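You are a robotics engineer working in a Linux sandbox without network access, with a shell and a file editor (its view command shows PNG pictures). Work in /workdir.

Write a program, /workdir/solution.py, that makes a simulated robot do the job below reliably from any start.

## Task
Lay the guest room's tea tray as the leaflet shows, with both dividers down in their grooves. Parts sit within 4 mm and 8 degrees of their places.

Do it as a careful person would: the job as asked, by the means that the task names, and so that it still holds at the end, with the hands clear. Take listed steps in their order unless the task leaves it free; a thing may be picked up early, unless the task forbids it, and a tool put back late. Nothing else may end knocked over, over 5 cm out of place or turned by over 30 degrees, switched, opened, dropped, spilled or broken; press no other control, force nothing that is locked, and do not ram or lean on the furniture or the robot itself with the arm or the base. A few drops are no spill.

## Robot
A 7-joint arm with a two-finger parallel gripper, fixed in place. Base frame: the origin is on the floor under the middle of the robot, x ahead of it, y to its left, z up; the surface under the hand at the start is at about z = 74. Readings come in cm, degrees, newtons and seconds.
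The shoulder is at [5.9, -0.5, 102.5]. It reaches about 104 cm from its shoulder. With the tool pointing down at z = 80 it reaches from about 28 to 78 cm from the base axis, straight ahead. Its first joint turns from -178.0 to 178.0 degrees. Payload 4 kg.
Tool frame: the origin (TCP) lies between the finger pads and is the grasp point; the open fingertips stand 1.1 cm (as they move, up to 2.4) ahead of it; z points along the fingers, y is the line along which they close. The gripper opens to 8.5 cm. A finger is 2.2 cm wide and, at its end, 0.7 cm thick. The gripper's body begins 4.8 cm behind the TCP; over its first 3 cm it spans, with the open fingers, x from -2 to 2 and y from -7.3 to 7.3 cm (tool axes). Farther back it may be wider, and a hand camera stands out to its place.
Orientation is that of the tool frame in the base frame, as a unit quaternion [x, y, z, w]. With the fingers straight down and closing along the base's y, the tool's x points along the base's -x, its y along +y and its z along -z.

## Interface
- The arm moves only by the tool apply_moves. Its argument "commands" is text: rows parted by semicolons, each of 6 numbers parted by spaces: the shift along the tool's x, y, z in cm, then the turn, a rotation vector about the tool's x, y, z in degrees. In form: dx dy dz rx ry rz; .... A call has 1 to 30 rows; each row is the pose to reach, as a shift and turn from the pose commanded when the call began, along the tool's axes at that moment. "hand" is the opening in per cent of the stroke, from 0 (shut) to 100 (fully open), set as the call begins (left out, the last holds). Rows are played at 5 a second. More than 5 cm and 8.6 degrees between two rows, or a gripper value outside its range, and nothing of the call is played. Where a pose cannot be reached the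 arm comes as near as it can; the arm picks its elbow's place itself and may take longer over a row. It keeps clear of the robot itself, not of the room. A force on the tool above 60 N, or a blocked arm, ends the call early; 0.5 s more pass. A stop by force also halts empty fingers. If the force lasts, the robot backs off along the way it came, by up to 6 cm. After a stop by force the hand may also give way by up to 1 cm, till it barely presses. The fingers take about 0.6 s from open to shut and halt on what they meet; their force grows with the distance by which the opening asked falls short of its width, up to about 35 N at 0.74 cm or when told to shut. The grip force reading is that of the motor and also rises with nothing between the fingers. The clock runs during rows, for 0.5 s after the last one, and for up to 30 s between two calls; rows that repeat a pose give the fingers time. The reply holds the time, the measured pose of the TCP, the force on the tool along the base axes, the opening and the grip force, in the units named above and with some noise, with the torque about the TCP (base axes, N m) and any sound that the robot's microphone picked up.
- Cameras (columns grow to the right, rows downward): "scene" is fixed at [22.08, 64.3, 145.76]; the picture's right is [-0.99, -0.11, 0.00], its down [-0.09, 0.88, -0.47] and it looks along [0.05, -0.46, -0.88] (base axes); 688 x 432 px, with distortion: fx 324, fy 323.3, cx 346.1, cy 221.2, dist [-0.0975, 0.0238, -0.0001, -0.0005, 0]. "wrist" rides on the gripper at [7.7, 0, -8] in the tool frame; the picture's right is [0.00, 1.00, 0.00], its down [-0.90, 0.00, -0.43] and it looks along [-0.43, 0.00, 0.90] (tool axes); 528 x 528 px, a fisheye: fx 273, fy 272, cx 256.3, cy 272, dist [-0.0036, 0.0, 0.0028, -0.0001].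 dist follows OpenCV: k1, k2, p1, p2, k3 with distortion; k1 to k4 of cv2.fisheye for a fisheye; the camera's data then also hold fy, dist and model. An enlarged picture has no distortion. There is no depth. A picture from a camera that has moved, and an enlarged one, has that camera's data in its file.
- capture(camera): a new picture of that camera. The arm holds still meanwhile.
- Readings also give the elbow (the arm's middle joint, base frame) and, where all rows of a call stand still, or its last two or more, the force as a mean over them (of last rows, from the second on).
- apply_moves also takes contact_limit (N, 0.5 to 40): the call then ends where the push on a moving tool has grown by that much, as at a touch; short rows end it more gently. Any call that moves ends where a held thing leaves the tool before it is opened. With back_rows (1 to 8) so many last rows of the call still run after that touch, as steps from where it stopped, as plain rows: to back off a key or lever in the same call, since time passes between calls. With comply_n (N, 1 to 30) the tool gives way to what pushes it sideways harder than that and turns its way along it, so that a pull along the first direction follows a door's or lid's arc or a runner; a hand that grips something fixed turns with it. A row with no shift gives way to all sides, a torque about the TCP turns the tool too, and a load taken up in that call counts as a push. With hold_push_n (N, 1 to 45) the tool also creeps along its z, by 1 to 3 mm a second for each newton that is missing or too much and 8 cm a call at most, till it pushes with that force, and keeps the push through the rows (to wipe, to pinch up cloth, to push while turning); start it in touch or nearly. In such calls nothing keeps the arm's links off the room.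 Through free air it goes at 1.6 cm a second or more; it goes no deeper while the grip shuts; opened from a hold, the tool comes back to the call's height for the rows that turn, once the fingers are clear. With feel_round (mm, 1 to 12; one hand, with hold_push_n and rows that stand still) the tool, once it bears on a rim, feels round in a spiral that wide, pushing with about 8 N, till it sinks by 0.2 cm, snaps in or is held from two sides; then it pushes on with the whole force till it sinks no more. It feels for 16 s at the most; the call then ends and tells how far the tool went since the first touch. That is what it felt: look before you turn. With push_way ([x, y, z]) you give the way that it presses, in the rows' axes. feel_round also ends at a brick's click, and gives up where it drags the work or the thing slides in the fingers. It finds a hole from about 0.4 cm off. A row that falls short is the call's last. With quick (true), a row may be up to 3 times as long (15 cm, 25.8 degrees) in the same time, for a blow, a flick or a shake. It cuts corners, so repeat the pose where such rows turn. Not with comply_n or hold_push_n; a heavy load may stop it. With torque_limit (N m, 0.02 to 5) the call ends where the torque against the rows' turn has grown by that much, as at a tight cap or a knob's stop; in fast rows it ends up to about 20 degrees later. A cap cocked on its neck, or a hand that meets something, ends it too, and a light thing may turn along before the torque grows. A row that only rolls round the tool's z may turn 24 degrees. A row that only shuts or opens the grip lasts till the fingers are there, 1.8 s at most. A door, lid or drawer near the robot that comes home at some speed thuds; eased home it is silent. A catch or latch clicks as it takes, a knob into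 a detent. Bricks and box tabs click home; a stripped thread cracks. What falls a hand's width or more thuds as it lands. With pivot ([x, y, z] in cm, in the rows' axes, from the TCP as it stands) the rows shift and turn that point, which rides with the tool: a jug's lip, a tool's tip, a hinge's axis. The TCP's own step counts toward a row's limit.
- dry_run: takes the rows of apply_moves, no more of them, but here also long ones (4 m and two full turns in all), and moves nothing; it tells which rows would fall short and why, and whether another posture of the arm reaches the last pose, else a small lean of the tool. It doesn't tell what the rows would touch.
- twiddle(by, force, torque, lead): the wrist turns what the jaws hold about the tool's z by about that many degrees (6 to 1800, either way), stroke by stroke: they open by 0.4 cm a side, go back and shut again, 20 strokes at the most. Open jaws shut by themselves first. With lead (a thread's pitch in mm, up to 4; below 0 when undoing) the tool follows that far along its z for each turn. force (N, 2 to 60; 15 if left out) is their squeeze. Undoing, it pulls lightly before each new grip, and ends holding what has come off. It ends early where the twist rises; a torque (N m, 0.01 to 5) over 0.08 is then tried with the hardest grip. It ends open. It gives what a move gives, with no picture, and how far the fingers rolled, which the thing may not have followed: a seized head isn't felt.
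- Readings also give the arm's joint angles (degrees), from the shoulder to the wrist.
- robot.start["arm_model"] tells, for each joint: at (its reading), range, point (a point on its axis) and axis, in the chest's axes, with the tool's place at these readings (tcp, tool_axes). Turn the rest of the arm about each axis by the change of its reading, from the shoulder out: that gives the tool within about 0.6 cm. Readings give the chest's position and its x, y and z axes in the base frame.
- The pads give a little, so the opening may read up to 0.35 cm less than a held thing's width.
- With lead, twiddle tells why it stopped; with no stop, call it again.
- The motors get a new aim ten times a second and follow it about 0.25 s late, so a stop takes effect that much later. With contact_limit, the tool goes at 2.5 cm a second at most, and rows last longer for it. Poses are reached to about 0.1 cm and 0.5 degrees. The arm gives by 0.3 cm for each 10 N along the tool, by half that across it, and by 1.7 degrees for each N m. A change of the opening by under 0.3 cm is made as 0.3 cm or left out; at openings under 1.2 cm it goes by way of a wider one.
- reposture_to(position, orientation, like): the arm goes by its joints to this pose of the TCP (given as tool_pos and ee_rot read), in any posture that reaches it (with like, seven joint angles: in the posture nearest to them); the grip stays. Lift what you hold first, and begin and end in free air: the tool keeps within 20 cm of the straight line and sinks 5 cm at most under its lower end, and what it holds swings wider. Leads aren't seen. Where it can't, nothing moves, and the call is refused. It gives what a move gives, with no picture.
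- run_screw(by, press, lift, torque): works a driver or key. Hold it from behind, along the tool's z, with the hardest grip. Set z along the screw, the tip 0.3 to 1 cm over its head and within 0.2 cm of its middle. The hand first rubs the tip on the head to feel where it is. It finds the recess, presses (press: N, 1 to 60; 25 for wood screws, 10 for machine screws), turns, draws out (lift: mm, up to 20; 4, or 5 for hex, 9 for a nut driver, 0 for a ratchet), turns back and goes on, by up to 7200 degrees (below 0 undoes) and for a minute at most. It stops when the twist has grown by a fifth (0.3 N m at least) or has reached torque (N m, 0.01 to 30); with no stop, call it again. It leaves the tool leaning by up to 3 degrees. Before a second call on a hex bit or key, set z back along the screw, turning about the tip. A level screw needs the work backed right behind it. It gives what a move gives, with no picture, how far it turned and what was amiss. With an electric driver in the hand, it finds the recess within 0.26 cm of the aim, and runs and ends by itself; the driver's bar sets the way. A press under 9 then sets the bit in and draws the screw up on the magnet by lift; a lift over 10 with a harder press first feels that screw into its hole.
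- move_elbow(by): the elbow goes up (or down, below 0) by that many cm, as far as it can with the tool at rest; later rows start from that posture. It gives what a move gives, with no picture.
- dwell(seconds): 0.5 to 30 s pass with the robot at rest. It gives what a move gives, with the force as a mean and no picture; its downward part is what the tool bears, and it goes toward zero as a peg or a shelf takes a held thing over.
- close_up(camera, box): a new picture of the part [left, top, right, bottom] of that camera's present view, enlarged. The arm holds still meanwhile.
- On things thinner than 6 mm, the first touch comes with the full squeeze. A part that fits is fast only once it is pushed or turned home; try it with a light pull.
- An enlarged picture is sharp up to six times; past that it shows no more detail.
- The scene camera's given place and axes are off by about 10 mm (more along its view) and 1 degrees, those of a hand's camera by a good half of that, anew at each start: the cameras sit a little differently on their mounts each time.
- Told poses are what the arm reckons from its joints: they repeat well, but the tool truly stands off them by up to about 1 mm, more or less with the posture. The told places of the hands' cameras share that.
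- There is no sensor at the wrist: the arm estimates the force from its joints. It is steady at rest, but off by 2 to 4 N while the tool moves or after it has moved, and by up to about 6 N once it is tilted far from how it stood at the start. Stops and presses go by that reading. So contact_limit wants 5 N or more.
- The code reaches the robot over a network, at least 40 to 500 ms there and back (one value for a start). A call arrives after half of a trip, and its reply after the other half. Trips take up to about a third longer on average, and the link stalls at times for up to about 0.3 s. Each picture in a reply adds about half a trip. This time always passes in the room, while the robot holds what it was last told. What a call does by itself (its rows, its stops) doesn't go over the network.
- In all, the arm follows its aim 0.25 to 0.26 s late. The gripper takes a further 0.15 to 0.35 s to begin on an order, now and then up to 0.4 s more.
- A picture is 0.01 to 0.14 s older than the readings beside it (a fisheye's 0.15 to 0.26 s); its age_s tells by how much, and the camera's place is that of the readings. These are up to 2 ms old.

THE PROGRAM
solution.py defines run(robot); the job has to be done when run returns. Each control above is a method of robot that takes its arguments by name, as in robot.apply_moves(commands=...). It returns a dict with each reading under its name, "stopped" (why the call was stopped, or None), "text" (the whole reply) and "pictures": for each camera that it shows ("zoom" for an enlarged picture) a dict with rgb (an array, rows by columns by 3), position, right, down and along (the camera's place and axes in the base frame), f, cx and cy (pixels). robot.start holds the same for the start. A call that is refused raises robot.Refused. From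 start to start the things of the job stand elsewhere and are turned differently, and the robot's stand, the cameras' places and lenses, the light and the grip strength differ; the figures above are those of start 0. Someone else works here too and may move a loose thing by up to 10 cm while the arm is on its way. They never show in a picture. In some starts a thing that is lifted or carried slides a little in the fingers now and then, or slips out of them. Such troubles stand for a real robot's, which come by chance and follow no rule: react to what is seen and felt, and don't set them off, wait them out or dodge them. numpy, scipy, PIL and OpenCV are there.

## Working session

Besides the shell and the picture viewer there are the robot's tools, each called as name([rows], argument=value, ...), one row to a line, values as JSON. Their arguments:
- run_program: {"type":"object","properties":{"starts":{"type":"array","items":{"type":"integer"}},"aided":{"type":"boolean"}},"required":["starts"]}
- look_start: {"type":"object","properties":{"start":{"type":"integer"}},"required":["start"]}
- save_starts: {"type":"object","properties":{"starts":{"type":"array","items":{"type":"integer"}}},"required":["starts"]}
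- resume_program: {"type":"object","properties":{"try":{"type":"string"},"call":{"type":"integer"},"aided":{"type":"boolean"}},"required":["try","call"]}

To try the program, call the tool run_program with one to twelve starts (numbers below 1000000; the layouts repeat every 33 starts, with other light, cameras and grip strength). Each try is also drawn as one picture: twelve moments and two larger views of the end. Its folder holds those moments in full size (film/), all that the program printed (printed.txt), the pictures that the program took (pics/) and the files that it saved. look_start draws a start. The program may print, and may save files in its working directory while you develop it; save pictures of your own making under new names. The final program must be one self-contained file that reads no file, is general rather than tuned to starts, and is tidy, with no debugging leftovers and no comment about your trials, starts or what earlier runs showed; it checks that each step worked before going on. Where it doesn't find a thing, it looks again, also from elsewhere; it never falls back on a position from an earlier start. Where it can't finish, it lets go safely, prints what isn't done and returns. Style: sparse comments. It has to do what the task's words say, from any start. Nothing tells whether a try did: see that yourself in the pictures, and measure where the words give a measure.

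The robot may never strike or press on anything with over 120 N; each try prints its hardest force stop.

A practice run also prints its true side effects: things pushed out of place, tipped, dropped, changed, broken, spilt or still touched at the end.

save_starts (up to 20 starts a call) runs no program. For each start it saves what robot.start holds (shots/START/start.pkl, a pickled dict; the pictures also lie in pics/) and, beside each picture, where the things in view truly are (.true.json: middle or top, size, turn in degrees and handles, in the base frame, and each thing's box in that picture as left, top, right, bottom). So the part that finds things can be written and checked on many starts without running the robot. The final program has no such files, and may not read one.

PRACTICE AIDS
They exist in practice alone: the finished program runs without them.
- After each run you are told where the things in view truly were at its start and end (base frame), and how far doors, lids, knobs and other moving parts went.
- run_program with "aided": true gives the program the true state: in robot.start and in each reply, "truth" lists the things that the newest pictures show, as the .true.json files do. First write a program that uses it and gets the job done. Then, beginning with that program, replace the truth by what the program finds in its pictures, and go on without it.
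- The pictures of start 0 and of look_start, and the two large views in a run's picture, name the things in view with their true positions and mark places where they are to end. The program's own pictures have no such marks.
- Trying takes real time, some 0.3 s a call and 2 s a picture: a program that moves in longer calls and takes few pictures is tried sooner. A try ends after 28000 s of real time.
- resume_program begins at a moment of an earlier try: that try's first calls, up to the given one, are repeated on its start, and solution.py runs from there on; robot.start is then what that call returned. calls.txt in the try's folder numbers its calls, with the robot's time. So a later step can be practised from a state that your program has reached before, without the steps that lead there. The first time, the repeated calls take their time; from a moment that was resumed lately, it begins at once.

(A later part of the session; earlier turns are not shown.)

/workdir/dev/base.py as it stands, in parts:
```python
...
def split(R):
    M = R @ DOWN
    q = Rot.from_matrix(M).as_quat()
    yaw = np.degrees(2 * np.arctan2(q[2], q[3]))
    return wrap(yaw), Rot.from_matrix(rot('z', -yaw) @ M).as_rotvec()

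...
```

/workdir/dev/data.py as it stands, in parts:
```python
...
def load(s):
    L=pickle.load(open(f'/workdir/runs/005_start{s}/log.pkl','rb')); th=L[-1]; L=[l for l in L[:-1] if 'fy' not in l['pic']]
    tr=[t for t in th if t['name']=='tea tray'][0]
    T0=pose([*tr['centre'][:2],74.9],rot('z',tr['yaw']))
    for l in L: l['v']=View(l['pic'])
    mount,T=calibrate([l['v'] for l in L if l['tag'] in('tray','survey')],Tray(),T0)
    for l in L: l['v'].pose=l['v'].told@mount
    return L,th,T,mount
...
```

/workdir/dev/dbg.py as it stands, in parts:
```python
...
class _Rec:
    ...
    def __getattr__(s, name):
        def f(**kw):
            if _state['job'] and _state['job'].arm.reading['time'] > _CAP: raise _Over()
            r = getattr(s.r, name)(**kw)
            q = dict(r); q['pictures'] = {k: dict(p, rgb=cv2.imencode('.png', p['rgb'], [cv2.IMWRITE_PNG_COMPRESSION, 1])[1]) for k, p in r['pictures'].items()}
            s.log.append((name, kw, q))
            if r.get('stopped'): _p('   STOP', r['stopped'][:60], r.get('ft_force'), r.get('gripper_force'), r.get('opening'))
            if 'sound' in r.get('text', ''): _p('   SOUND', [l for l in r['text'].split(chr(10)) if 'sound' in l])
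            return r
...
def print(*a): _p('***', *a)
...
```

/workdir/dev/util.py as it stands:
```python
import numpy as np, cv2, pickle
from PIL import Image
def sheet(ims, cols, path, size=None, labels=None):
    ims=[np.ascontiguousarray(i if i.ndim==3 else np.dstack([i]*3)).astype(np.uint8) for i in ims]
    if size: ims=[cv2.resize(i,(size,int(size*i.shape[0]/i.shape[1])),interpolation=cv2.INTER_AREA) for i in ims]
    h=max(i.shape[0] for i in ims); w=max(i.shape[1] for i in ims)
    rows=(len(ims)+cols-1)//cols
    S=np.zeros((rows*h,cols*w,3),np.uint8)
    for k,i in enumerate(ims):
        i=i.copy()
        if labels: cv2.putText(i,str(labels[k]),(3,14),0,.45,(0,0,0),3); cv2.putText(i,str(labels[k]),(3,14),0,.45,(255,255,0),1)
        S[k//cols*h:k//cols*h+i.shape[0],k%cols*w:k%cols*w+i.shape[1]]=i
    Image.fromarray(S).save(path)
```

```bash
cd /workdir; cp -r dev dev_010; for s in 2 4 5 6 7 8 9 12 13; do echo "== $s"; awk '/ plan .* cost/{n=$4" "$5; w=$0; sub(/.* w /,"",w); sub(/ .*/,"",w)} /picked/{printf "%s w%s open %s F %s; ", n,w,$5,$7}' runs/010_start$s/trace.txt; echo; done; grep -n -A22 'plan biscuit' runs/010_start6/trace.txt | cut -c1-170
```

```text
== 2
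divider cost w5.6 open 5.61 F 17.4; divider cost w5.6 open 5.61 F 17.0; tea carton w4.6 open 4.56 F 7.1; coffee carton w4.6 open 4.56 F 7.6; sugar carton w4.6 open 4.56 F 10.5; milk pot w3.8 open 3.77 F 17.5; milk pot w3.8 open 3.71 F 17.7; milk pot w3.8 open 3.71 F 17.6; biscuit carton w3.0 open 2.92 F 9.8; biscuit carton w6.2 open 5.98 F 16.4; cup cost w5.7 open 5.58 F 18.1; cup cost w5.7 open 5.61 F 18.0; 
== 4
divider cost w5.6 open 5.62 F 18.9; divider cost w5.6 open 5.66 F 18.3; tea carton w4.6 open 4.52 F 10.9; coffee carton w4.6 open 4.52 F 11.2; sugar carton w4.6 open 4.52 F 8.9; milk pot w3.8 open 3.71 F 18.5; milk pot w3.8 open 3.78 F 18.6; biscuit carton w3.0 open 2.92 F 9.2; biscuit carton w6.2 open 6.08 F 6.4; cup cost w5.7 open 5.62 F 19.7; cup cost w5.7 open 5.62 F 19.5; 
== 5
divider cost w5.6 open 5.6 F 19.0; divider cost w5.6 open 5.6 F 19.1; tea carton w4.6 open 4.55 F 7.1; coffee carton w4.6 open 4.51 F 8.3; coffee carton w4.6 open 4.51 F 7.5; sugar carton w4.6 open 4.55 F 8.6; milk pot w3.8 open 3.71 F 18.5; milk pot w3.8 open 3.81 F 18.5; biscuit carton w3.0 open 2.9 F 7.7; biscuit carton w6.2 open 6.09 F 5.8; cup cost w5.7 open 5.56 F 19.9; cup cost w5.7 open 5.6 F 20.0; 
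== 6
divider cost w5.6 open 5.6 F 19.9; divider cost w5.6 open 5.6 F 20.0; tea carton w4.6 open 4.56 F 7.7; coffee carton w4.6 open 4.56 F 8.1; sugar carton w4.6 open 4.56 F 9.2; milk pot w3.8 open 3.8 F 19.7; milk pot w3.8 open 3.8 F 20.2; biscuit carton w3.0 open 2.92 F 8.5; biscuit carton w3.0 open 2.92 F 8.3; biscuit carton w6.2 open 5.6 F 10.0; cup cost w5.7 open 5.6 F 20.5; cup cost w5.7 open 5.6 F 20.6; cup cost w5.7 open 5.6 F 20.4; 
== 7
divider cost w5.6 open 5.59 F 16.5; divider cost w5.6 open 5.59 F 20.9; tea carton w4.6 open 4.56 F 7.7; tea carton w4.6 open 4.56 F 7.9; coffee carton w3.4 open 3.37 F 8.8; coffee carton w4.6 open 4.56 F 7.7; sugar carton w4.6 open 4.56 F 8.7; milk pot w3.8 open 3.81 F 20.9; milk pot w3.8 open 3.76 F 16.7; biscuit carton w3.0 open 2.96 F 6.3; biscuit carton w6.2 open 6.09 F 6.5; cup cost w5.7 open 5.59 F 17.1; cup cost w5.7 open 5.64 F 16.2; 
== 8
divider cost w5.6 open 5.6 F 16.7; divider cost w5.6 open 5.6 F 17.2; tea carton w4.6 open 4.55 F 7.0; coffee carton w4.6 open 4.55 F 7.1; sugar carton w4.6 open 4.55 F 7.6; milk pot w3.8 open 3.74 F 17.6; milk pot w3.8 open 3.74 F 17.9; biscuit carton w3.0 open 2.87 F 15.3; biscuit carton w3.0 open 2.9 F 6.5; biscuit carton w6.2 open 5.98 F 13.5; cup cost w5.7 open 5.6 F 17.9; cup cost w5.7 open 5.67 F 17.2; 
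== 9
divider cost w5.6 open 5.62 F 17.9; divider cost w5.6 open 5.62 F 17.8; tea carton w4.6 open 4.6 F 6.3; coffee carton w4.6 open 4.56 F 5.2; sugar carton w4.6 open 4.56 F 5.7; milk pot w3.8 open 3.78 F 15.9; milk pot w3.8 open 3.78 F 15.8; biscuit carton w3.0 open 2.96 F 6.3; biscuit carton w3.0 open 2.92 F 13.4; biscuit carton w6.2 open 6.04 F 11.2; cup cost w5.7 open 5.62 F 16.4; divider cost w5.6 open 5.62 F 17.4; cup cost w5.7 open 5.62 F 15.9; cup cost w5.7 open 5.62 F 15.9; cup cost w5.7 open 5.62 F 15.8; 
== 12
divider cost w5.6 open 5.59 F 18.7; divider cost w0.4 open 0.41 F 35.8; tea carton w4.6 open 4.56 F 6.0; coffee carton w4.6 open 4.56 F 7.5; sugar carton w4.6 open 4.56 F 7.3; milk pot w3.8 open 3.76 F 18.6; milk pot w3.8 open 3.81 F 17.3; biscuit carton w3.0 open 2.92 F 7.9; biscuit carton w3.0 open 2.92 F 7.9; biscuit carton w6.2 open 6.0 F 13.8; cup cost w5.7 open 5.59 F 18.8; cup cost w5.7 open 5.64 F 19.5; 
== 13
divider cost w5.6 open 5.62 F 18.5; divider cost w0.4 open 0.4 F 25.1; tea carton w4.6 open 4.57 F 5.9; coffee carton w4.6 open 4.57 F 5.8; sugar carton w4.6 open 4.57 F 6.0; milk pot w3.8 open 3.82 F 18.1; milk pot w3.8 open 3.74 F 18.3; biscuit carton w3.0 open 2.88 F 14.4; biscuit carton w6.2 open 6.01 F 11.3; cup cost w5.7 open 5.62 F 17.4; cup cost w5.7 open 5.69 F 17.0; 
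64:155   350  plan biscuit carton cost 117/60 w 3.0 gap 0.90 lean 28 38 twist -44 -19 to [23.01 -3.52 0.91 | -0.0 -0.0 -135.0] 1.5s
65-158   359  refit biscuit carton [-27.71 15.54 0.69 | 4.5 -12.0 -109.5] 0.90/82
66-161   366  picked open 2.92 force 8.5 inhand [-0.04 0.00 -0.01 | 0.2 0.2 0.2]
67-164   378  inhand [-0.04 0.03 -0.03 | -0.6 0.1 0.1] 0.82 F 8.6 0.1s
68-165   380  lined [-0.04 -0.03 0.08 | 0.2 0.1 -0.1] tray [0.03 -0.02 0.00 | -0.0 0.0 0.0] 0.82/45
69-167   384  lowered -0.02 [-0.01 -0.03 -0.01 | -0.2 0.2 -0.1] [-1.6, 0.3, 0.2]
70:171   393  plan biscuit carton cost 0/0 w 3.0 gap 0.90 lean 0 0 twist -1 7 to [-2.40 -5.00 1.90 | 0.0 0.0 90.0] 0.0s
71-174   399  refit biscuit carton [27.69 -14.01 0.90 | 0.0 0.0 45.6] 0.88/92
72-177   406  picked open 2.92 force 8.3 inhand [-0.06 0.00 -0.11 | 0.2 0.3 -0.2]
73-179   411  inhand [-0.22 -0.04 -0.27 | -0.1 1.7 0.2] 0.90 F 8.6 0.1s
74-180   413  lined [0.01 -0.00 0.03 | 0.1 -0.3 0.2] tray [0.00 -0.07 0.00 | -0.0 0.0 0.1] 0.83/98
75-182   417  lowered -0.12 [0.02 0.01 0.08 | 0.0 0.2 -0.3] [-1.4, 1.0, -0.5]
76-188   428  INSPECT left biscuit carton OK [0.12 0.03 0.03 | -0.9 -0.4 -0.5] 0.93/187 tray [-0.05 -0.02 0.01 | -0.0 0.0 0.1] 0.86/326
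77:190   432  plan biscuit carton cost 6/5 w 6.2 gap 0.90 lean 0 0 twist 77 102 to [2.40 -5.00 1.90 | 0.0 0.0 -90.0] 0.1s
78-193   441  refit biscuit carton [23.06 -3.47 0.90 | -0.0 -0.0 -135.6] 0.88/127
79-198   452  picked open 5.6 force 10.0 inhand [0.00 -0.02 -0.01 | -0.3 0.2 0.3]
80-200   456  inhand [0.21 0.07 -0.19 | -1.5 0.6 0.0] 0.78 F 9.6 0.4s
81-201   458  lined [-0.04 0.06 -0.03 | 0.0 -0.1 0.2] tray [0.02 -0.01 0.00 | -0.0 -0.0 0.1] 0.67/103
82-203   463  lowered 0.00 [-0.05 0.03 0.30 | -0.1 0.2 -0.2] [0.2, 0.7, 1.7]
83-209   474  INSPECT right biscuit carton OK [0.00 0.10 -0.04 | -2.1 -0.8 179.2] 0.73/187 tray [0.04 -0.00 0.01 | -0.0 -0.0 -0.0] 0.77/313
84-211   480  plan cup cost 7/0 w 5.7 gap 0.90 lean 0 0 twist 76 -92 to [-9.80 -4.80 4.30 | 0.0 0.0 180.0] 0.1s
85-214   485  refit cup [-31.80 -16.06 3.21 | 0.0 0.0 20.5] 0.81/201
86-217   492  picked open 5.6 force 20.5 inhand [0.05 0.00 -0.07 | 0.2 0.2 -0.3]
87-220   502  inhand [0.01 0.01 0.03 | -0.1 0.2 -2.5] 0.70 F 20.5 0.5s
88-221   504  lined [0.09 -0.04 0.03 | -0.1 -0.1 -0.3] tray [-0.05 -0.03 -0.00 | 0.0 0.0 -0.1] 0.73/108
89-223   509  lowered 0.06 [0.01 0.01 0.06 | 0.1 -0.1 -0.3] [0.5, -0.2, 1.9]
90-229   520  INSPECT left cup OK [0.08 0.01 0.08 | 0.1 -0.3 1.8] 0.76/90 tray [-0.02 -0.02 0.00 | -0.0 0.0 -0.1] 0.73/231
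91-231   524  plan cup cost 18/0 w 5.7 gap 0.90 lean 8 7 twist -39 115 to [9.80 -4.80 4.30 | 0.0 0.0 0.0] 0.1s
92-234   532  refit cup [31.38 8.60 3.21 | -0.0 -0.0 -160.1] 0.80/168
93-237   539  picked open 5.6 force 20.6 inhand [-0.07 0.00 -0.06 | 0.0 -0.0 0.3]
94-238   539    STOP stopped in row 7: the held thing left the tool; the commande [0.8, 0.6, 0.7] 0.2 5.16
95-239   543 *** right cup: the cup slipped out
96-246   560  search cup [30.75 7.96 3.77 | -4.8 22.0 -149.7] 0.89 0.99 0.8s
97-248   564  plan cup cost 20/0 w 5.7 gap 0.90 lean 9 15 twist -25 101 to [9.80 -4.80 4.30 | 0.0 0.0 0.0] 0.1s
98-251   572  refit cup [30.76 7.98 3.83 | -4.8 22.6 -149.6] 0.88/191
99-254   579  picked open 5.6 force 20.4 inhand [0.00 0.00 0.02 | -0.2 -0.2 -0.1]
```

```bash
cd /workdir; cat runs/010_start6/printed.txt | head; ls runs/010_start6; cat > /tmp/gr.py <<'E'
import sys,pickle,glob
for run in sys.argv[1:]:
    try: L=pickle.load(open(f'/workdir/runs/{run}/log.pkl','rb'))
    except Exception: continue
    tr=open(f'/workdir/runs/{run}/trace.txt').read().split('\n')
    name=''
    for l in tr:
        if ' plan ' in l and 'cost' in l: name=l.split()[3]
        if 'picked' in l and name=='biscuit':
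            i=int(l.split()[0]); out=[]
            for k in range(i-3,min(i+14,len(L))):
                n,kw,r=L[k]
                if n=='apply_moves':
                    out.append(('[ask %.2f] '%(kw['hand']*.085) if 'hand' in kw else '')+'%.2f/%.1f'%(r['opening'],r['gripper_force']))
                    if 'hand' in kw and k>i: break
            print(run,i,' '.join(out))
E
python3 /tmp/gr.py $(ls runs | grep -E '008|009|010')
```

```text
239   543 *** right cup: the cup slipped out
271   619 *** The tray is laid.
calls.txt
film
film.png
log.pkl
pics
printed.txt
solution.py
trace.txt
009_start0 299 4.77/0.0 4.77/0.0 [ask 2.75] 2.96/5.2 2.96/5.0 2.96/4.9 2.96/5.2 2.96/5.1 [ask 3.90] 3.92/0.0
009_start0 318 8.03/0.1 8.03/0.1 [ask 5.95] 6.11/4.3 6.11/3.8 6.11/4.4 6.11/4.5 6.11/4.5 [ask 7.10] 7.07/0.1
009_start1 165 4.76/0.0 4.76/0.1 [ask 2.75] 2.96/4.8 2.96/4.2 2.96/4.2 2.96/4.5 2.96/4.8 [ask 3.90] 3.92/0.1
009_start1 184 8.09/0.1 8.09/0.0 [ask 5.95] 6.12/3.6 6.12/3.8 6.12/3.6 6.12/3.8 6.12/3.3 [ask 7.10] 7.08/0.1
009_start10 159 4.77/0.1 4.77/0.0 [ask 2.75] 2.94/2.7 [ask 2.42] 2.91/10.3 2.91/10.6 2.91/10.1 2.91/10.6 2.91/10.7 [ask 3.90] 3.97/0.1
009_start10 179 8.00/0.0 8.00/0.0 [ask 5.95] 6.14/3.0 [ask 5.62] 6.05/8.3 6.05/9.3 6.05/9.5 6.05/8.8 6.05/9.0 6.05/9.2 [ask 7.10] 7.17/0.0
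009_start2 165 4.69/0.1 4.69/0.0 [ask 2.75] 2.92/13.9 2.92/7.7 2.92/7.6 2.92/8.1 2.92/7.7 2.92/7.4 [ask 3.90] 3.88/0.1
009_start2 187 7.99/0.1 7.99/0.0 [ask 5.95] 6.97/0.1 [ask 5.62] 5.81/5.1 5.81/4.5 5.81/5.2 5.81/4.8 5.81/4.3 [ask 7.10] 7.07/0.1
009_start2 207 8.09/0.0 8.09/0.1 [ask 5.95] 5.95/0.0 [ask 5.62] 5.75/7.4 5.75/7.6 5.75/7.7 5.75/7.9 5.75/7.0 [ask 7.10] 7.11/0.1
009_start3 252 4.77/0.0 4.77/0.0 [ask 2.75] 2.96/4.2 2.96/4.6 2.96/4.3 2.96/3.9 2.96/4.3 [ask 3.90] 3.92/0.1
009_start3 271 7.99/0.0 7.99/0.1 [ask 5.95] 6.14/3.6 6.14/3.3 6.14/3.2 6.14/2.9 6.14/2.4 6.14/2.0 6.14/3.0 [ask 4.80] 5.74/23.0
009_start6 329 4.76/0.0 4.76/0.1 [ask 2.75] 2.96/5.6 2.96/5.6 2.96/5.9 2.96/6.0 2.96/6.4 [ask 3.90] 3.92/0.0
009_start6 344 4.80/0.0 4.80/0.1 [ask 2.75] 2.96/5.1 2.96/5.5 2.96/5.1 2.96/5.0 2.96/5.7 [ask 3.90] 3.92/0.1
009_start9 402 4.76/0.1 4.76/0.0 [ask 2.75] 2.96/4.2 2.96/4.4 2.96/4.4 2.96/4.2 2.96/4.3 [ask 3.90] 3.94/0.1
009_start9 421 4.84/0.2 4.84/0.1 [ask 2.75] 2.96/4.7 2.96/4.4 2.96/5.1 2.96/5.2 2.96/5.4 [ask 3.90] 3.94/0.0
010_start12 170 4.76/0.1 4.76/0.1 [ask 2.70] 2.92/7.9 2.92/7.9 2.92/8.6 2.92/7.9 2.92/8.5 [ask 3.90] 3.88/0.1
010_start12 189 4.76/0.0 4.76/0.0 [ask 2.70] 2.92/7.9 2.92/7.9 2.92/8.1 2.92/7.7 2.92/8.6 [ask 3.90] 3.88/0.2
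010_start12 209 8.04/0.1 8.04/0.1 [ask 5.90] 6.12/4.2 [ask 5.60] 6.00/13.8 6.00/13.2 6.00/12.7 6.00/13.5 6.00/13.8 6.00/13.6 [ask 7.10] 7.12/0.1
010_start13 179 4.75/0.0 4.75/0.0 [ask 2.70] 2.95/4.8 [ask 2.40] 2.88/14.4 2.88/13.9 2.88/13.7 2.88/14.0 2.88/13.5 [ask 3.90] 3.92/0.0
010_start13 199 8.06/0.1 8.06/0.1 [ask 5.90] 6.08/4.8 [ask 5.60] 6.01/11.3 6.01/10.7 6.01/11.7 6.01/11.5 6.01/11.0 [ask 7.10] 7.13/0.0
010_start2 175 4.73/0.1 4.73/0.1 [ask 2.70] 2.92/9.8 2.92/9.3 2.92/9.3 2.92/9.6 2.92/9.9 [ask 3.90] 3.88/0.0
010_start2 195 7.99/0.0 7.99/0.1 [ask 5.90] 6.12/5.4 [ask 5.60] 5.98/16.4 5.98/16.5 5.98/16.6 5.98/16.1 5.98/15.9 5.98/16.1 [ask 7.10] 7.11/0.1
010_start4 165 4.68/0.1 4.68/0.1 [ask 2.70] 2.92/9.2 2.92/9.1 2.92/9.1 2.92/9.8 2.92/8.9 [ask 3.90] 3.98/0.0
010_start4 184 7.96/0.0 7.96/0.0 [ask 5.90] 6.08/6.4 6.04/6.5 6.04/6.6 6.04/6.5 6.04/6.3 6.04/6.9 [ask 7.10] 7.14/0.1
010_start5 175 4.69/0.0 4.69/0.1 [ask 2.70] 2.90/7.7 2.90/7.2 2.90/8.2 2.90/8.1 2.90/7.9 [ask 3.90] 3.88/0.0
010_start5 194 8.01/0.1 8.01/0.1 [ask 5.90] 6.09/5.8 6.09/5.6 6.09/5.8 6.09/5.5 6.09/5.9 [ask 7.10] 7.10/0.0
010_start6 161 4.76/0.1 4.76/0.1 [ask 2.70] 2.92/8.5 2.92/8.5 2.92/8.6 2.92/8.3 2.92/8.3 2.92/8.6 [ask 3.90] 3.88/0.0
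010_start6 177 4.76/0.1 4.76/0.1 [ask 2.70] 2.92/8.3 2.92/8.6 2.92/7.8 2.92/8.6 2.92/7.6 [ask 3.90] 3.88/0.0
010_start6 198 8.08/0.1 [ask 5.90] 5.88/0.1 [ask 5.60] 5.96/2.5 [ask 5.30] 5.60/10.0 5.60/9.6 5.60/9.3 5.60/9.7 5.60/9.9 [ask 7.10] 7.12/0.2
010_start7 191 4.76/0.0 4.76/0.1 [ask 2.70] 2.96/6.3 2.96/6.7 2.96/5.6 2.96/6.6 2.96/6.2 [ask 3.90] 3.88/0.1
010_start7 210 7.96/0.0 7.96/0.0 [ask 5.90] 6.09/6.5 6.09/6.3 6.09/6.3 6.09/7.0 6.09/6.2 [ask 7.10] 7.12/0.1
010_start8 161 4.72/0.0 4.72/0.0 [ask 2.70] 2.90/5.3 [ask 2.40] 2.87/15.3 2.87/15.1 2.87/15.3 2.87/14.4 2.87/15.5 [ask 3.90] 3.92/0.0
010_start8 180 4.79/0.1 4.79/0.0 [ask 2.70] 2.90/6.5 2.90/6.6 2.90/6.5 2.90/6.5 2.90/7.0 [ask 3.90] 3.88/0.1
010_start8 200 8.01/0.1 8.01/0.1 [ask 5.90] 6.09/4.9 [ask 5.60] 5.98/13.5 5.98/13.2 5.98/12.9 5.98/13.3 5.98/12.9 5.98/13.8 [ask 7.10] 7.10/0.0
010_start9 158 4.68/0.1 4.68/0.1 [ask 2.70] 2.96/6.3 2.96/6.3 2.96/6.0 2.96/6.5 2.96/6.6 [ask 3.90] 3.94/0.1
010_start9 181 4.84/0.0 4.84/0.1 [ask 2.70] 2.96/4.8 [ask 2.40] 2.92/13.4 2.92/14.1 2.92/14.0 2.92/14.0 2.92/14.2 2.92/13.9 [ask 3.90] 3.94/0.1
010_start9 199 8.00/0.1 8.00/0.0 [ask 5.90] 6.12/4.4 [ask 5.60] 6.04/11.2 6.04/10.9 6.04/11.5 6.04/11.5 6.04/10.5 [ask 7.10] 7.10/0.1
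```

```bash
cd /workdir; cat > /tmp/calls.py <<'E'
import sys,pickle
run,a,b=sys.argv[1],int(sys.argv[2]),int(sys.argv[3])
L=pickle.load(open(f'/workdir/runs/{run}/log.pkl','rb'))
for k in range(a,b+1):
    n,kw,r=L[k]
    if n=='apply_moves':
        rows=kw['commands'].split(';'); print(k,'t%.1f'%r['time'],len(rows),'rows',{x:y for x,y in kw.items() if x!='commands'},r['tool_pos'],'F',r['ft_force'],'open',r['opening'],r['gripper_force'],(r['stopped'] or '')[:90], [l for l in r['text'].split('\n') if 'sound' in l or 'heard' in l] or '')
    else: print(k,n)
E
python3 /tmp/calls.py 010_start6 190 205; python3 /tmp/calls.py 010_start6 158 168;  python3 /tmp/calls.py 009_start2 183 208; python3 - <<'E'
import pickle
L=pickle.load(open('/workdir/runs/010_start6/log.pkl','rb'))
print(L[196][2]['text']); print(L[197][2]['text'])
E
cat > /tmp/lp.py <<'E'
import sys,pickle,cv2; sys.path.insert(0,'/workdir/dev')
from util import *
run,a,b=sys.argv[1],int(sys.argv[2]),int(sys.argv[3]); size=int(sys.argv[4]) if len(sys.argv)>4 else 380
L=pickle.load(open(f'/workdir/runs/{run}/log.pkl','rb'))
K=[k for k in range(a,min(b+1,len(L))) if L[k][0]=='close_up'][:24]
sheet([cv2.imdecode(L[k][2]['pictures']['zoom']['rgb'],1) for k in K],1920//size,'/tmp/a.png',size,[str(k) for k in K])
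E
python3 /tmp/lp.py 010_start6 155 209
```

```text
190 close_up
191 t435.1 1 rows {'hand': 94.1} [61.75, 13.4, 96.85] F [-0.5, 1.2, 0.6] open 8.08 0.1  
192 t441.2 26 rows {} [61.9, 12.36, 82.5] F [0.0, 1.0, -0.3] open 8.08 0.0  
193 close_up
194 t443.4 2 rows {} [61.95, 12.32, 81.57] F [-1.3, 0.3, -2.1] open 8.08 0.0  
195 t446.6 11 rows {'contact_limit': 7} [61.95, 12.33, 77.05] F [-0.4, 0.8, -0.7] open 8.08 0.1  
196 t449.0 1 rows {'hand': 69.4} [61.97, 12.34, 77.05] F [-0.3, 0.9, -0.5] open 5.88 0.1  
197 t450.6 1 rows {'hand': 65.9} [61.93, 12.32, 77.01] F [0.9, 0.9, -1.0] open 5.96 2.5  ['heard: crack']
198 t451.9 1 rows {'hand': 62.4} [61.95, 12.33, 77.04] F [0.7, 1.1, -0.8] open 5.6 10.0  
199 t455.8 15 rows {} [46.17, 25.86, 81.09] F [1.1, -0.7, -0.2] open 5.6 9.6  
200 close_up
201 t458.1 2 rows {} [46.4, 26.06, 81.19] F [-1.1, 0.8, -0.6] open 5.6 9.3  
202 t460.6 8 rows {'contact_limit': 6} [46.27, 26.11, 79.01] F [-0.1, 0.8, -0.4] open 5.6 9.7  
203 t462.7 6 rows {'contact_limit': 6} [46.39, 26.08, 78.52] F [0.2, 0.7, 1.7] open 5.6 9.9  
204 t464.2 1 rows {'hand': 83.5} [46.38, 26.06, 78.43] F [0.9, 1.1, -0.3] open 7.12 0.2  
205 t466.6 7 rows {} [46.32, 26.25, 86.44] F [-0.7, 0.1, -0.8] open 7.12 0.1  
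158 close_up
159 t361.3 2 rows {} [36.49, 60.69, 82.17] F [-1.4, -0.6, -1.4] open 4.76 0.1  
160 t364.5 11 rows {'contact_limit': 7} [38.25, 61.39, 78.07] F [-1.9, -1.4, -0.8] open 4.76 0.1  
161 t366.1 1 rows {'hand': 31.8} [38.24, 61.38, 78.1] F [-1.9, -1.2, -0.8] open 2.92 8.5  
162 t373.5 30 rows {} [52.44, 30.02, 92.06] F [-2.7, -0.2, -2.1] open 2.92 8.5  
163 t377.8 17 rows {} [60.13, 12.34, 80.56] F [-1.6, -0.6, -2.3] open 2.92 8.6  
164 close_up
165 t379.9 2 rows {} [60.18, 12.44, 80.61] F [-2.5, -0.1, -2.6] open 2.92 8.3  
166 t382.1 7 rows {'contact_limit': 6} [60.14, 12.33, 78.52] F [-2.8, -0.3, -0.8] open 2.92 8.3  
167 t384.2 6 rows {'contact_limit': 6} [60.14, 12.42, 78.02] F [-1.6, 0.3, 0.2] open 2.92 8.6  
168 t385.7 1 rows {'hand': 45.9} [60.14, 12.42, 77.91] F [-2.5, 0.6, -1.6] open 3.88 0.0  
183 close_up
184 t416.3 2 rows {} [53.81, 0.74, 81.85] F [-1.3, -1.4, 1.0] open 7.99 0.1  
185 t419.4 10 rows {'contact_limit': 7} [53.8, 0.63, 77.38] F [2.3, 0.5, 1.2] open 7.99 0.0  
186 t422.3 1 rows {'hand': 70.0} [53.84, 0.58, 77.4] F [2.0, -0.2, 2.6] open 6.97 0.1 stopped in row 1: the held thing left the tool; the commanded pose is now the measured one 
187 t424.3 1 rows {'hand': 66.1} [53.82, 0.62, 77.42] F [1.6, -0.8, 3.3] open 5.81 5.1  
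188 t429.4 19 rows {} [39.32, 25.82, 80.4] F [0.9, 0.3, 2.0] open 5.81 4.5  
189 close_up
190 t432.0 2 rows {} [39.15, 25.61, 80.59] F [0.5, -0.1, 1.4] open 5.81 5.2  
191 t434.4 6 rows {'contact_limit': 6} [39.15, 25.66, 79.03] F [-1.1, -1.2, 1.7] open 5.81 4.8  
192 t436.7 6 rows {'contact_limit': 6} [39.11, 25.66, 78.52] F [-0.4, 1.3, 1.7] open 5.81 4.3  
193 t438.8 1 rows {'hand': 83.5} [39.11, 25.66, 78.52] F [-0.4, 1.4, 1.9] open 7.07 0.1  
194 t441.5 7 rows {} [39.08, 25.71, 86.55] F [0.8, -0.2, 0.8] open 7.07 0.0  
195 t443.9 6 rows {} [41.05, 24.14, 90.77] F [0.2, 0.5, -0.1] open 7.07 0.1  
196 close_up
197 t449.4 17 rows {} [40.27, 28.11, 90.83] F [2.5, -1.5, 1.6] open 7.07 0.0  
198 close_up
199 t454.0 12 rows {} [39.89, 24.93, 97.78] F [0.0, -0.2, -1.8] open 7.07 0.1  
200 close_up
201 t456.8 1 rows {'hand': 94.1} [39.88, 24.93, 97.77] F [0.1, -0.3, -1.9] open 8.09 0.1  
202 t459.5 8 rows {} [38.6, 25.31, 84.24] F [0.6, -1.5, 1.9] open 8.09 0.0  
203 close_up
204 t462.1 2 rows {} [39.28, 25.63, 83.27] F [2.3, -0.4, -0.2] open 8.09 0.0  
205 t465.5 11 rows {'contact_limit': 7} [39.2, 25.82, 78.72] F [0.3, 0.1, 1.8] open 8.09 0.1  
206 t467.2 1 rows {'hand': 70.0} [39.21, 25.83, 78.76] F [-0.1, 1.1, 2.0] open 5.95 0.0  
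207 t469.0 1 rows {'hand': 66.1} [39.23, 25.82, 78.78] F [0.0, 1.1, 2.4] open 5.75 7.4  
208 t471.5 6 rows {} [39.2, 25.8, 80.75] F [1.0, -0.6, 0.5] open 5.75 7.6  
time: 449.0
tool_pos: [61.97, 12.34, 77.05]
ee_rot: [0.712, 0.702, -0.002, 0.001]
ft_force: [-0.3, 0.9, -0.5]
mean force: [-0.2, 0.36, -0.46]
torque: [-0.03, -0.25, -0.05]
opening: 5.88
gripper_force: 0.1
joint angles: [22.9, 53.2, 19.7, 78.2, -19.7, 52.2, 90.8]
elbow: [37.39, 12.61, 127.5]
joints allow a turn about the tool's z of: [290.0, -130.0]
chest position: [-0.01, -0.01, 102.48]
chest axes: [[1.0, 0.0, 0.0], [0.0, 1.0, 0.0], [0.0, 0.0, 1.0]]
time: 450.6
tool_pos: [61.93, 12.32, 77.01]
ee_rot: [0.712, 0.702, -0.003, 0.001]
ft_force: [0.9, 0.9, -1.0]
mean force: [0.35, 0.77, 0.17]
torque: [-0.02, -0.11, -0.08]
opening: 5.96
gripper_force: 2.5
joint angles: [22.9, 53.3, 19.7, 78.1, -19.7, 52.2, 90.8]
elbow: [37.39, 12.61, 127.5]
joints allow a turn about the tool's z of: [290.0, -130.0]
chest position: [-0.01, -0.01, 102.48]
chest axes: [[1.0, 0.0, 0.0], [0.0, 1.0, 0.0], [0.0, 0.0, 1.0]]
heard: crack
```

View /tmp/a.png

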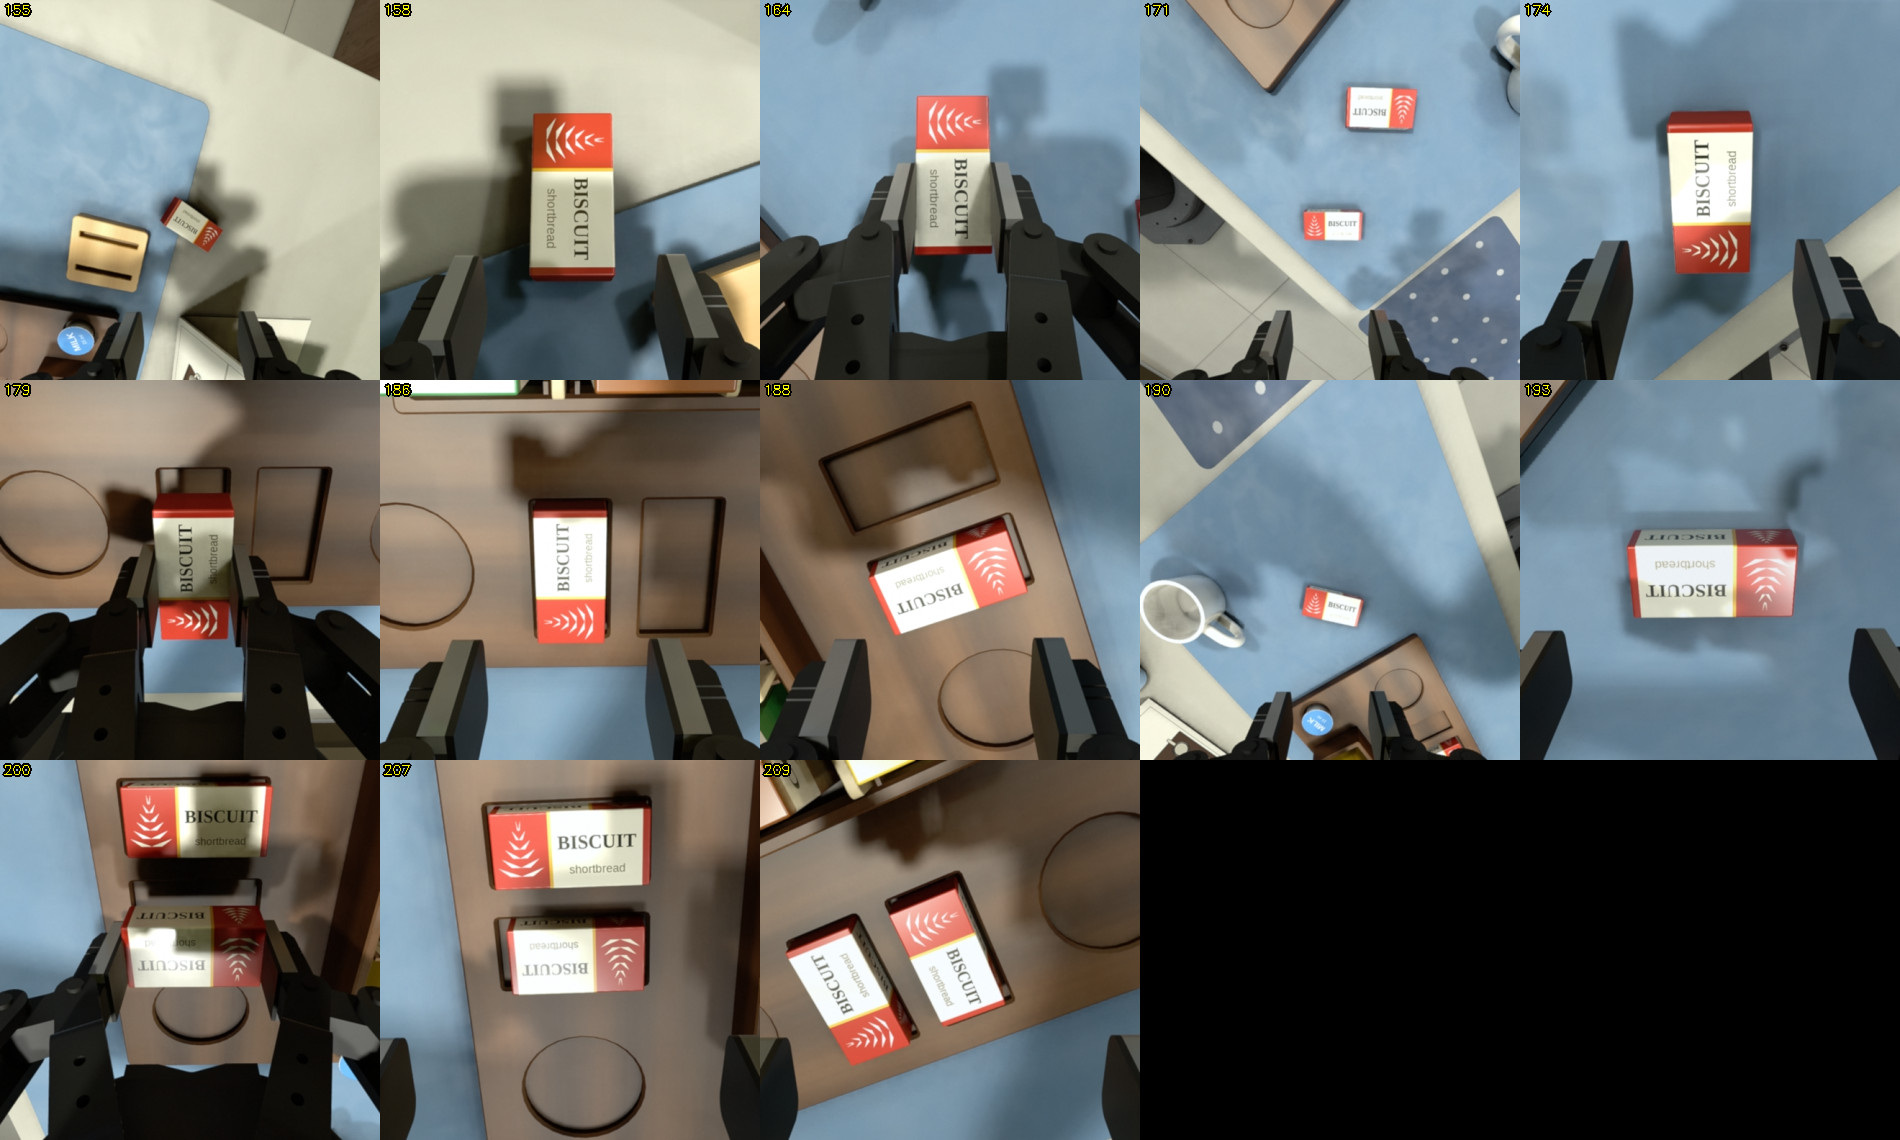

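```bash
cd /workdir; sed -i "s/'sound' in r.get/'heard' in r.get/; s/if 'sound' in l/if 'heard' in l/" dev/dbg.py; python3 - <<'E'
import pickle,glob
for f in sorted(glob.glob('/workdir/runs/0*/log.pkl')):
    L=pickle.load(open(f,'rb'))
    h=[(k,l) for k,(n,kw,r) in enumerate(L) for l in r.get('text','').split('\n') if 'heard' in l]
    if h: print(f.split('/')[3],h)
E
sed -n '/^ *1[2-9][0-9] /p' runs/010_start2/trace.txt | sed -n 1,22p | cut -c1-150; echo; sed -n '/^ *[5-9][0-9] /p' runs/010_start7/trace.txt | cut -c1-150; echo; sed -n '/^ *[23][0-9][0-9] /p' runs/010_start9/trace.txt | cut -c1-150
```

```text
120   284  picked open 3.77 force 17.5 inhand [0.02 0.00 -0.04 | -0.1 -0.4 0.2]
122   289  inhand [0.06 0.04 -0.11 | -0.3 -1.4 0.2] 0.86 F 17.5 0.1s
123   291  lined [0.08 0.04 -0.03 | 0.2 -0.0 -0.0] tray [0.02 0.03 0.00 | -0.0 0.0 0.1] 0.62/71
125   295  lowered -0.06 [-0.03 0.04 0.19 | -0.3 0.1 0.1] [1.5, -0.7, 0.7]
131   306  INSPECT left milk pot OK [-0.06 -0.01 -0.03 | -0.3 -0.3 0.0] 0.91/134 tray [0.01 -0.01 0.00 | 0.0 0.0 0.0] 0.76/208
133   311  plan milk pot cost 0/0 w 3.8 gap 0.90 lean 0 0 twist -34 -44 to [12.40 5.80 2.05 | 0.0 0.0 60.0] 0.5s
136   319  refit milk pot [23.00 -16.99 1.25 | 0.0 -0.0 45.0] 0.87/81
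139   326  picked open 3.71 force 17.7 inhand [-0.02 0.01 -0.01 | -0.3 -0.1 0.1]
140   326    STOP stopped in row 11: the held thing left the tool; the command [0.1, -0.1, 0.7] 0.1 3.43
141   330 *** right milk pot: the milk pot slipped out
148   347  search milk pot [18.31 -6.76 1.25 | 0.0 0.0 45.1] 0.92 0.88 0.4s
150   350  plan milk pot cost 0/0 w 3.8 gap 0.90 lean 0 0 twist 93 96 to [12.40 5.80 2.05 | 0.0 0.0 60.0] 0.4s
153   356  refit milk pot [18.30 -6.76 1.25 | 0.0 0.0 45.1] 0.88/85
156   363  picked open 3.71 force 17.6 inhand [-0.01 0.02 0.04 | 0.1 -0.3 -0.2]
158   366  inhand [0.02 -0.01 0.03 | 0.6 0.2 -0.2] 0.85 F 17.8 0.1s
159   368  lined [0.03 -0.04 0.05 | -0.1 -0.1 0.0] tray [-0.00 -0.00 0.00 | -0.0 -0.0 0.0] 0.53/66
161   373  lowered -0.04 [0.04 0.03 0.31 | 0.0 0.4 -0.0] [1.6, 1.6, 2.0]
167   384  INSPECT right milk pot OK [-0.02 0.06 -0.04 | 0.0 -0.2 -0.0] 0.91/136 tray [-0.01 -0.02 0.00 | 0.0 -0.0 -0.0] 0.84/209
169   389  plan biscuit carton cost 11/0 w 3.0 gap 0.90 lean 13 0 twist 44 1 to [-2.40 -5.00 1.90 | 0.0 0.0 -90.0] 0.1s
172   397  refit biscuit carton [-39.74 -3.49 0.68 | 0.8 -14.2 0.1] 0.90/92
175   404  picked open 2.92 force 9.8 inhand [-0.02 0.00 -0.06 | 0.2 -0.1 0.0]
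177   409  inhand [-0.00 0.01 -0.08 | -0.5 -0.3 0.2] 0.87 F 9.3 0.1s

 55   104  INSPECT right divider OK [0.08 0.11 -0.04 | 0.4 -0.5 -0.0] 0.84/141 tray [-0.00 0.01 0.01 | 0.0 -0.0 -0.1] 0.90/596
 57   108  plan tea carton cost 2/0 w 4.6 gap 0.90 lean 0 0 twist 30 83 to [-5.20 5.80 6.40 | 0.0 0.0 180.0] 0.2s
 60   115  refit tea carton [29.56 -3.57 4.39 | 0.0 0.0 92.2] 0.89/177
 63   120  picked open 4.56 force 7.7 inhand [-0.01 0.00 -0.03 | -0.2 -0.1 0.1]
 64   120    STOP stopped in row 6: the held thing left the tool; the commande [0.0, -0.6, 0.3] 0.1 4.32
 65   123 *** tea carton: the tea carton slipped out
 72   137  search tea carton [29.51 -3.57 4.39 | 0.0 0.0 92.0] 0.91 0.81 0.6s
 74   140  plan tea carton cost 2/0 w 4.6 gap 0.90 lean 0 0 twist 29 83 to [-5.20 5.80 6.40 | 0.0 0.0 180.0] 0.0s
 77   146  refit tea carton [29.50 -3.57 4.39 | 0.0 0.0 92.1] 0.90/177
 80   151  picked open 4.56 force 7.9 inhand [-0.03 0.00 -0.07 | -0.1 0.0 0.2]
 82   158  inhand [-0.14 -0.02 -0.16 | -0.5 -0.4 0.3] 0.92 F 8.2 0.1s
 83   159  lined [0.01 0.01 0.02 | -0.0 -0.1 0.2] tray [0.01 0.01 0.00 | -0.0 -0.0 -0.0] 0.84/265
 85   166  lowered -0.06 [-0.03 0.06 -0.06 | 0.0 0.3 -0.2] [-0.8, 0.3, -0.4]
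 91   175  INSPECT tea carton OK [0.05 -0.09 -0.06 | 0.2 -0.6 -1.2] 0.88/310 tray [0.04 -0.00 0.00 | 0.0 -0.0 0.0] 0.90/572
 93   178  plan none 1.1s
 93   178  plan coffee carton cost 39/5 w 3.4 gap 0.90 lean 22 23 twist -27 -31 to [21.03 -5.51 4.39 | 0.0 -0.0 135.1] 1.6s
 96   186  refit coffee carton [-34.23 13.82 4.40 | 0.0 -0.0 -175.8] 0.88/74
 99   191  picked open 3.37 force 8.8 inhand [0.00 0.01 0.03 | -0.0 -0.5 -0.1]

201   385  inhand [-0.05 -0.05 -0.21 | -0.8 -0.6 0.5] 0.89 F 10.9 0.1s
202   386  lined [0.04 -0.01 0.05 | 0.0 0.2 0.2] tray [0.04 0.02 0.00 | -0.0 0.0 -0.1] 0.67/126
204   390  lowered -0.02 [-0.04 -0.02 0.28 | -0.0 0.1 0.2] [2.0, 1.9, 1.4]
210   399  INSPECT right biscuit carton OK [0.10 -0.06 -0.05 | -0.2 0.5 179.4] 0.86/192 tray [-0.02 -0.01 0.00 | -0.0 -0.0 0.0] 0.81/336
212   403  plan cup cost 2/0 w 5.7 gap 0.90 lean 0 0 twist -34 -92 to [-9.80 -4.80 4.30 | 0.0 0.0 180.0] 0.1s
215   410  refit cup [-20.04 -16.79 3.20 | -0.0 -0.0 -109.0] 0.77/199
218   416  picked open 5.62 force 16.4 inhand [0.06 0.00 -0.02 | 0.0 -0.4 -0.3]
220   420  inhand [-0.11 -0.10 0.34 | -0.0 -1.4 -0.2] 0.61 F 16.3 0.6s
222   422  inhand [-0.14 -0.06 0.30 | 0.0 -1.5 -0.7] 0.64 F 16.6 0.6s
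223   424  lined [-0.04 0.02 -0.02 | 0.1 -0.1 0.0] tray [0.03 0.04 0.00 | -0.0 0.0 -0.1] 0.69/123
225   426    STOP stopped in row 4: the force on the tool changed by as much a [-0.2, 0.6, 0.8] 16.5 5.58
225   428  lowered 0.40 [0.02 -0.02 0.40 | 0.1 0.1 -0.1] [-0.2, 0.6, 0.8]
227   429  inhand [-0.11 -0.09 0.31 | -0.1 -1.5 -0.4] 0.64 F 16.1 0.6s
228   431  lined [-0.03 -0.04 -0.04 | -0.3 -0.3 0.3] tray [0.01 0.01 0.00 | -0.0 0.0 -0.1] 0.69/124
230   433    STOP stopped in row 7: the force on the tool changed by as much a [1.3, 0.5, -0.7] 16.2 5.58
230   435  lowered 0.37 [-0.01 0.01 0.37 | -0.1 0.2 0.3] [1.3, 0.5, -0.7]
232   436  inhand [-0.09 -0.02 0.32 | 0.1 -2.2 -0.6] 0.62 F 16.3 0.6s
233   438  lined [-0.04 0.01 -0.02 | -0.1 -0.1 -0.4] tray [0.03 -0.01 0.00 | -0.0 0.0 -0.1] 0.69/122
235   441    STOP stopped in row 6: the force on the tool changed by as much a [1.6, 1.1, 1.5] 16.1 5.58
235   442  lowered 0.38 [-0.03 -0.08 0.38 | -0.1 -0.3 0.1] [1.6, 1.1, 1.5]
237   444  inhand [-0.03 -0.06 0.34 | 0.1 -2.5 -0.6] 0.62 F 16.2 0.6s
238   446  lined [0.01 -0.01 0.01 | 0.1 0.1 0.1] tray [0.00 0.02 0.00 | -0.0 0.0 -0.1] 0.69/125
240   448    STOP stopped in row 4: the force on the tool changed by as much a [0.6, -0.2, 2.0] 16.6 5.58
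240   450  lowered 0.41 [0.01 0.03 0.41 | 0.1 0.1 -0.3] [0.6, -0.2, 2.0]
243   455  inhand [-0.13 -0.05 0.34 | -0.5 -2.6 -1.1] 0.64 F 16.0 0.5s
244   456  lined [-0.01 -0.14 0.05 | -0.2 0.1 -0.0] tray [0.00 0.02 0.00 | -0.0 0.0 -0.1] 0.69/125
246   458    STOP stopped in row 6: the force on the tool changed by as much a [0.7, 0.5, 0.8] 16.2 5.58
246   460  lowered 0.39 [-0.04 0.02 0.39 | 0.4 0.1 -0.0] [0.7, 0.5, 0.8]
258   480  INSPECT left divider BAD [-0.18 0.14 -0.01 | 4.1 2.0 1.7] 0.84/53 tray [-0.03 -0.02 0.01 | 0.0 0.0 -0.0] 0.83/384
258   480 review tray [-0.03 -0.02 0.01 | 0.0 0.0 -0.0] 0.83/384
258   480 *** left cup: the cup does not go down
261   486  plan divider cost 53/30 w 5.6 gap 0.90 lean 5 0 twist -83 -86 to [-2.60 5.80 4.50 | 0.0 0.0 0.0] 0.1s
264   494  refit divider [-2.68 5.78 4.50 | -0.0 -0.0 0.1] 0.63/16
267   499  picked open 5.62 force 17.4 inhand [0.04 0.00 0.03 | 0.1 0.0 0.1]
269   502  inhand [0.11 0.06 -0.01 | 0.4 0.0 0.5] 0.81 F 17.7 0.1s
270   504  lined [0.08 0.01 0.01 | 0.3 -0.0 0.3] tray [-0.09 -0.02 0.00 | -0.0 0.0 0.1] 0.65/129
272   510  lowered -0.04 [0.02 0.01 -0.04 | -0.3 0.1 -0.2] [-0.3, 0.8, 1.1]
278   518  INSPECT left divider OK [0.02 -0.24 -0.14 | -1.9 0.4 -0.5] 0.88/50 tray [0.00 -0.02 0.00 | 0.0 0.0 0.0] 0.85/333
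280   523  plan cup cost 2/0 w 5.7 gap 0.90 lean 0 0 twist -33 -92 to [-9.80 -4.80 4.30 | 0.0 0.0 180.0] 0.0s
283   529  refit cup [-20.04 -17.03 3.20 | -0.0 -0.0 -108.1] 0.75/222
286   536  picked open 5.62 force 15.9 inhand [0.10 0.00 0.02 | 0.3 -0.2 -0.1]
287   536    STOP stopped in row 10: the held thing left the tool; the command [1.5, 1.5, 0.0] 0.1 5.34
288   540 *** left cup: the cup slipped out
295   553  search cup [-16.36 -12.63 3.74 | -7.1 23.2 -133.8] 0.90 0.93 0.8s
297   556  plan cup cost 17/0 w 5.7 gap 0.90 lean 17 7 twist -59 -88 to [-9.80 -4.80 4.30 | 0.0 0.0 180.0] 0.0s
300   564  refit cup [-16.35 -12.61 3.78 | -7.0 23.3 -133.8] 0.82/198
303   571  picked open 5.62 force 15.9 inhand [-0.06 0.00 0.01 | -0.1 -0.2 0.0]
305   575  inhand [-0.17 -0.10 -0.16 | 0.1 3.0 0.7] 0.70 F 17.1 0.6s
307   577  inhand [-0.19 -0.08 -0.17 | 0.2 2.9 0.6] 0.75 F 16.3 0.6s
308   579  lined [0.02 0.00 -0.01 | -0.1 -0.0 0.4] tray [0.01 0.00 0.00 | -0.0 0.0 -0.1] 0.62/117
310   583  lowered 0.01 [-0.01 0.01 0.01 | -0.0 -0.0 -0.2] [-0.2, 0.5, 1.6]
316   592  INSPECT left cup OK [0.09 0.04 -0.01 | 0.4 -0.2 -1.0] 0.76/73 tray [-0.02 -0.03 0.00 | -0.0 0.0 -0.1] 0.69/233
318   596  plan cup cost 12/0 w 5.7 gap 0.90 lean 8 8 twist 13 -77 to [9.80 -4.80 4.30 | 0.0 0.0 0.0] 0.0s
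321   601  refit cup [21.99 3.10 3.20 | -0.0 0.0 78.3] 0.78/211
324   608  picked open 5.62 force 15.8 inhand [-0.03 0.00 0.03 | 0.2 0.1 0.1]
326   612  inhand [-0.01 0.08 0.35 | -0.2 2.2 0.2] 0.72 F 16.3 0.6s
328   614  inhand [-0.03 0.05 0.40 | -0.4 2.3 0.2] 0.73 F 15.9 0.6s
329   616  lined [-0.04 -0.07 -0.07 | 0.0 -0.3 0.4] tray [0.02 0.04 0.00 | -0.0 -0.0 -0.1] 0.77/113
331   618    STOP stopped in row 7: the force on the tool changed by as much a [1.1, 1.0, 1.0] 16.1 5.62
331   620  lowered 0.43 [0.09 0.02 0.43 | -0.2 0.4 -0.1] [1.1, 1.0, 1.0]
333   621  inhand [-0.05 0.07 0.10 | -0.2 0.7 0.3] 0.76 F 15.8 0.6s
334   624  lined [0.06 0.03 0.01 | 0.3 0.1 -0.0] tray [0.03 0.02 0.00 | -0.0 -0.0 -0.0] 0.71/125
336   628  lowered 0.07 [-0.01 -0.00 0.07 | -0.2 -0.0 -0.1] [0.4, -0.3, 2.1]
342   637  INSPECT right cup OK [-0.05 -0.02 0.01 | -0.2 -0.1 0.0] 0.83/79 tray [-0.00 0.01 0.00 | 0.0 -0.0 -0.1] 0.81/277
352   654  INSPECT left divider OK [-0.05 0.12 0.05 | 3.7 0.6 1.0] 0.86/56 tray [-0.01 -0.03 0.01 | 0.0 0.0 -0.0] 0.78/372
352   654 review tray [-0.01 -0.03 0.01 | 0.0 0.0 -0.0] 0.78/372
352   654 *** The tray is laid.Traceback (most recent call last):
  File "<stdin>", line 4, in <module>
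ValueError: too many values to unpack (expected 3)
```

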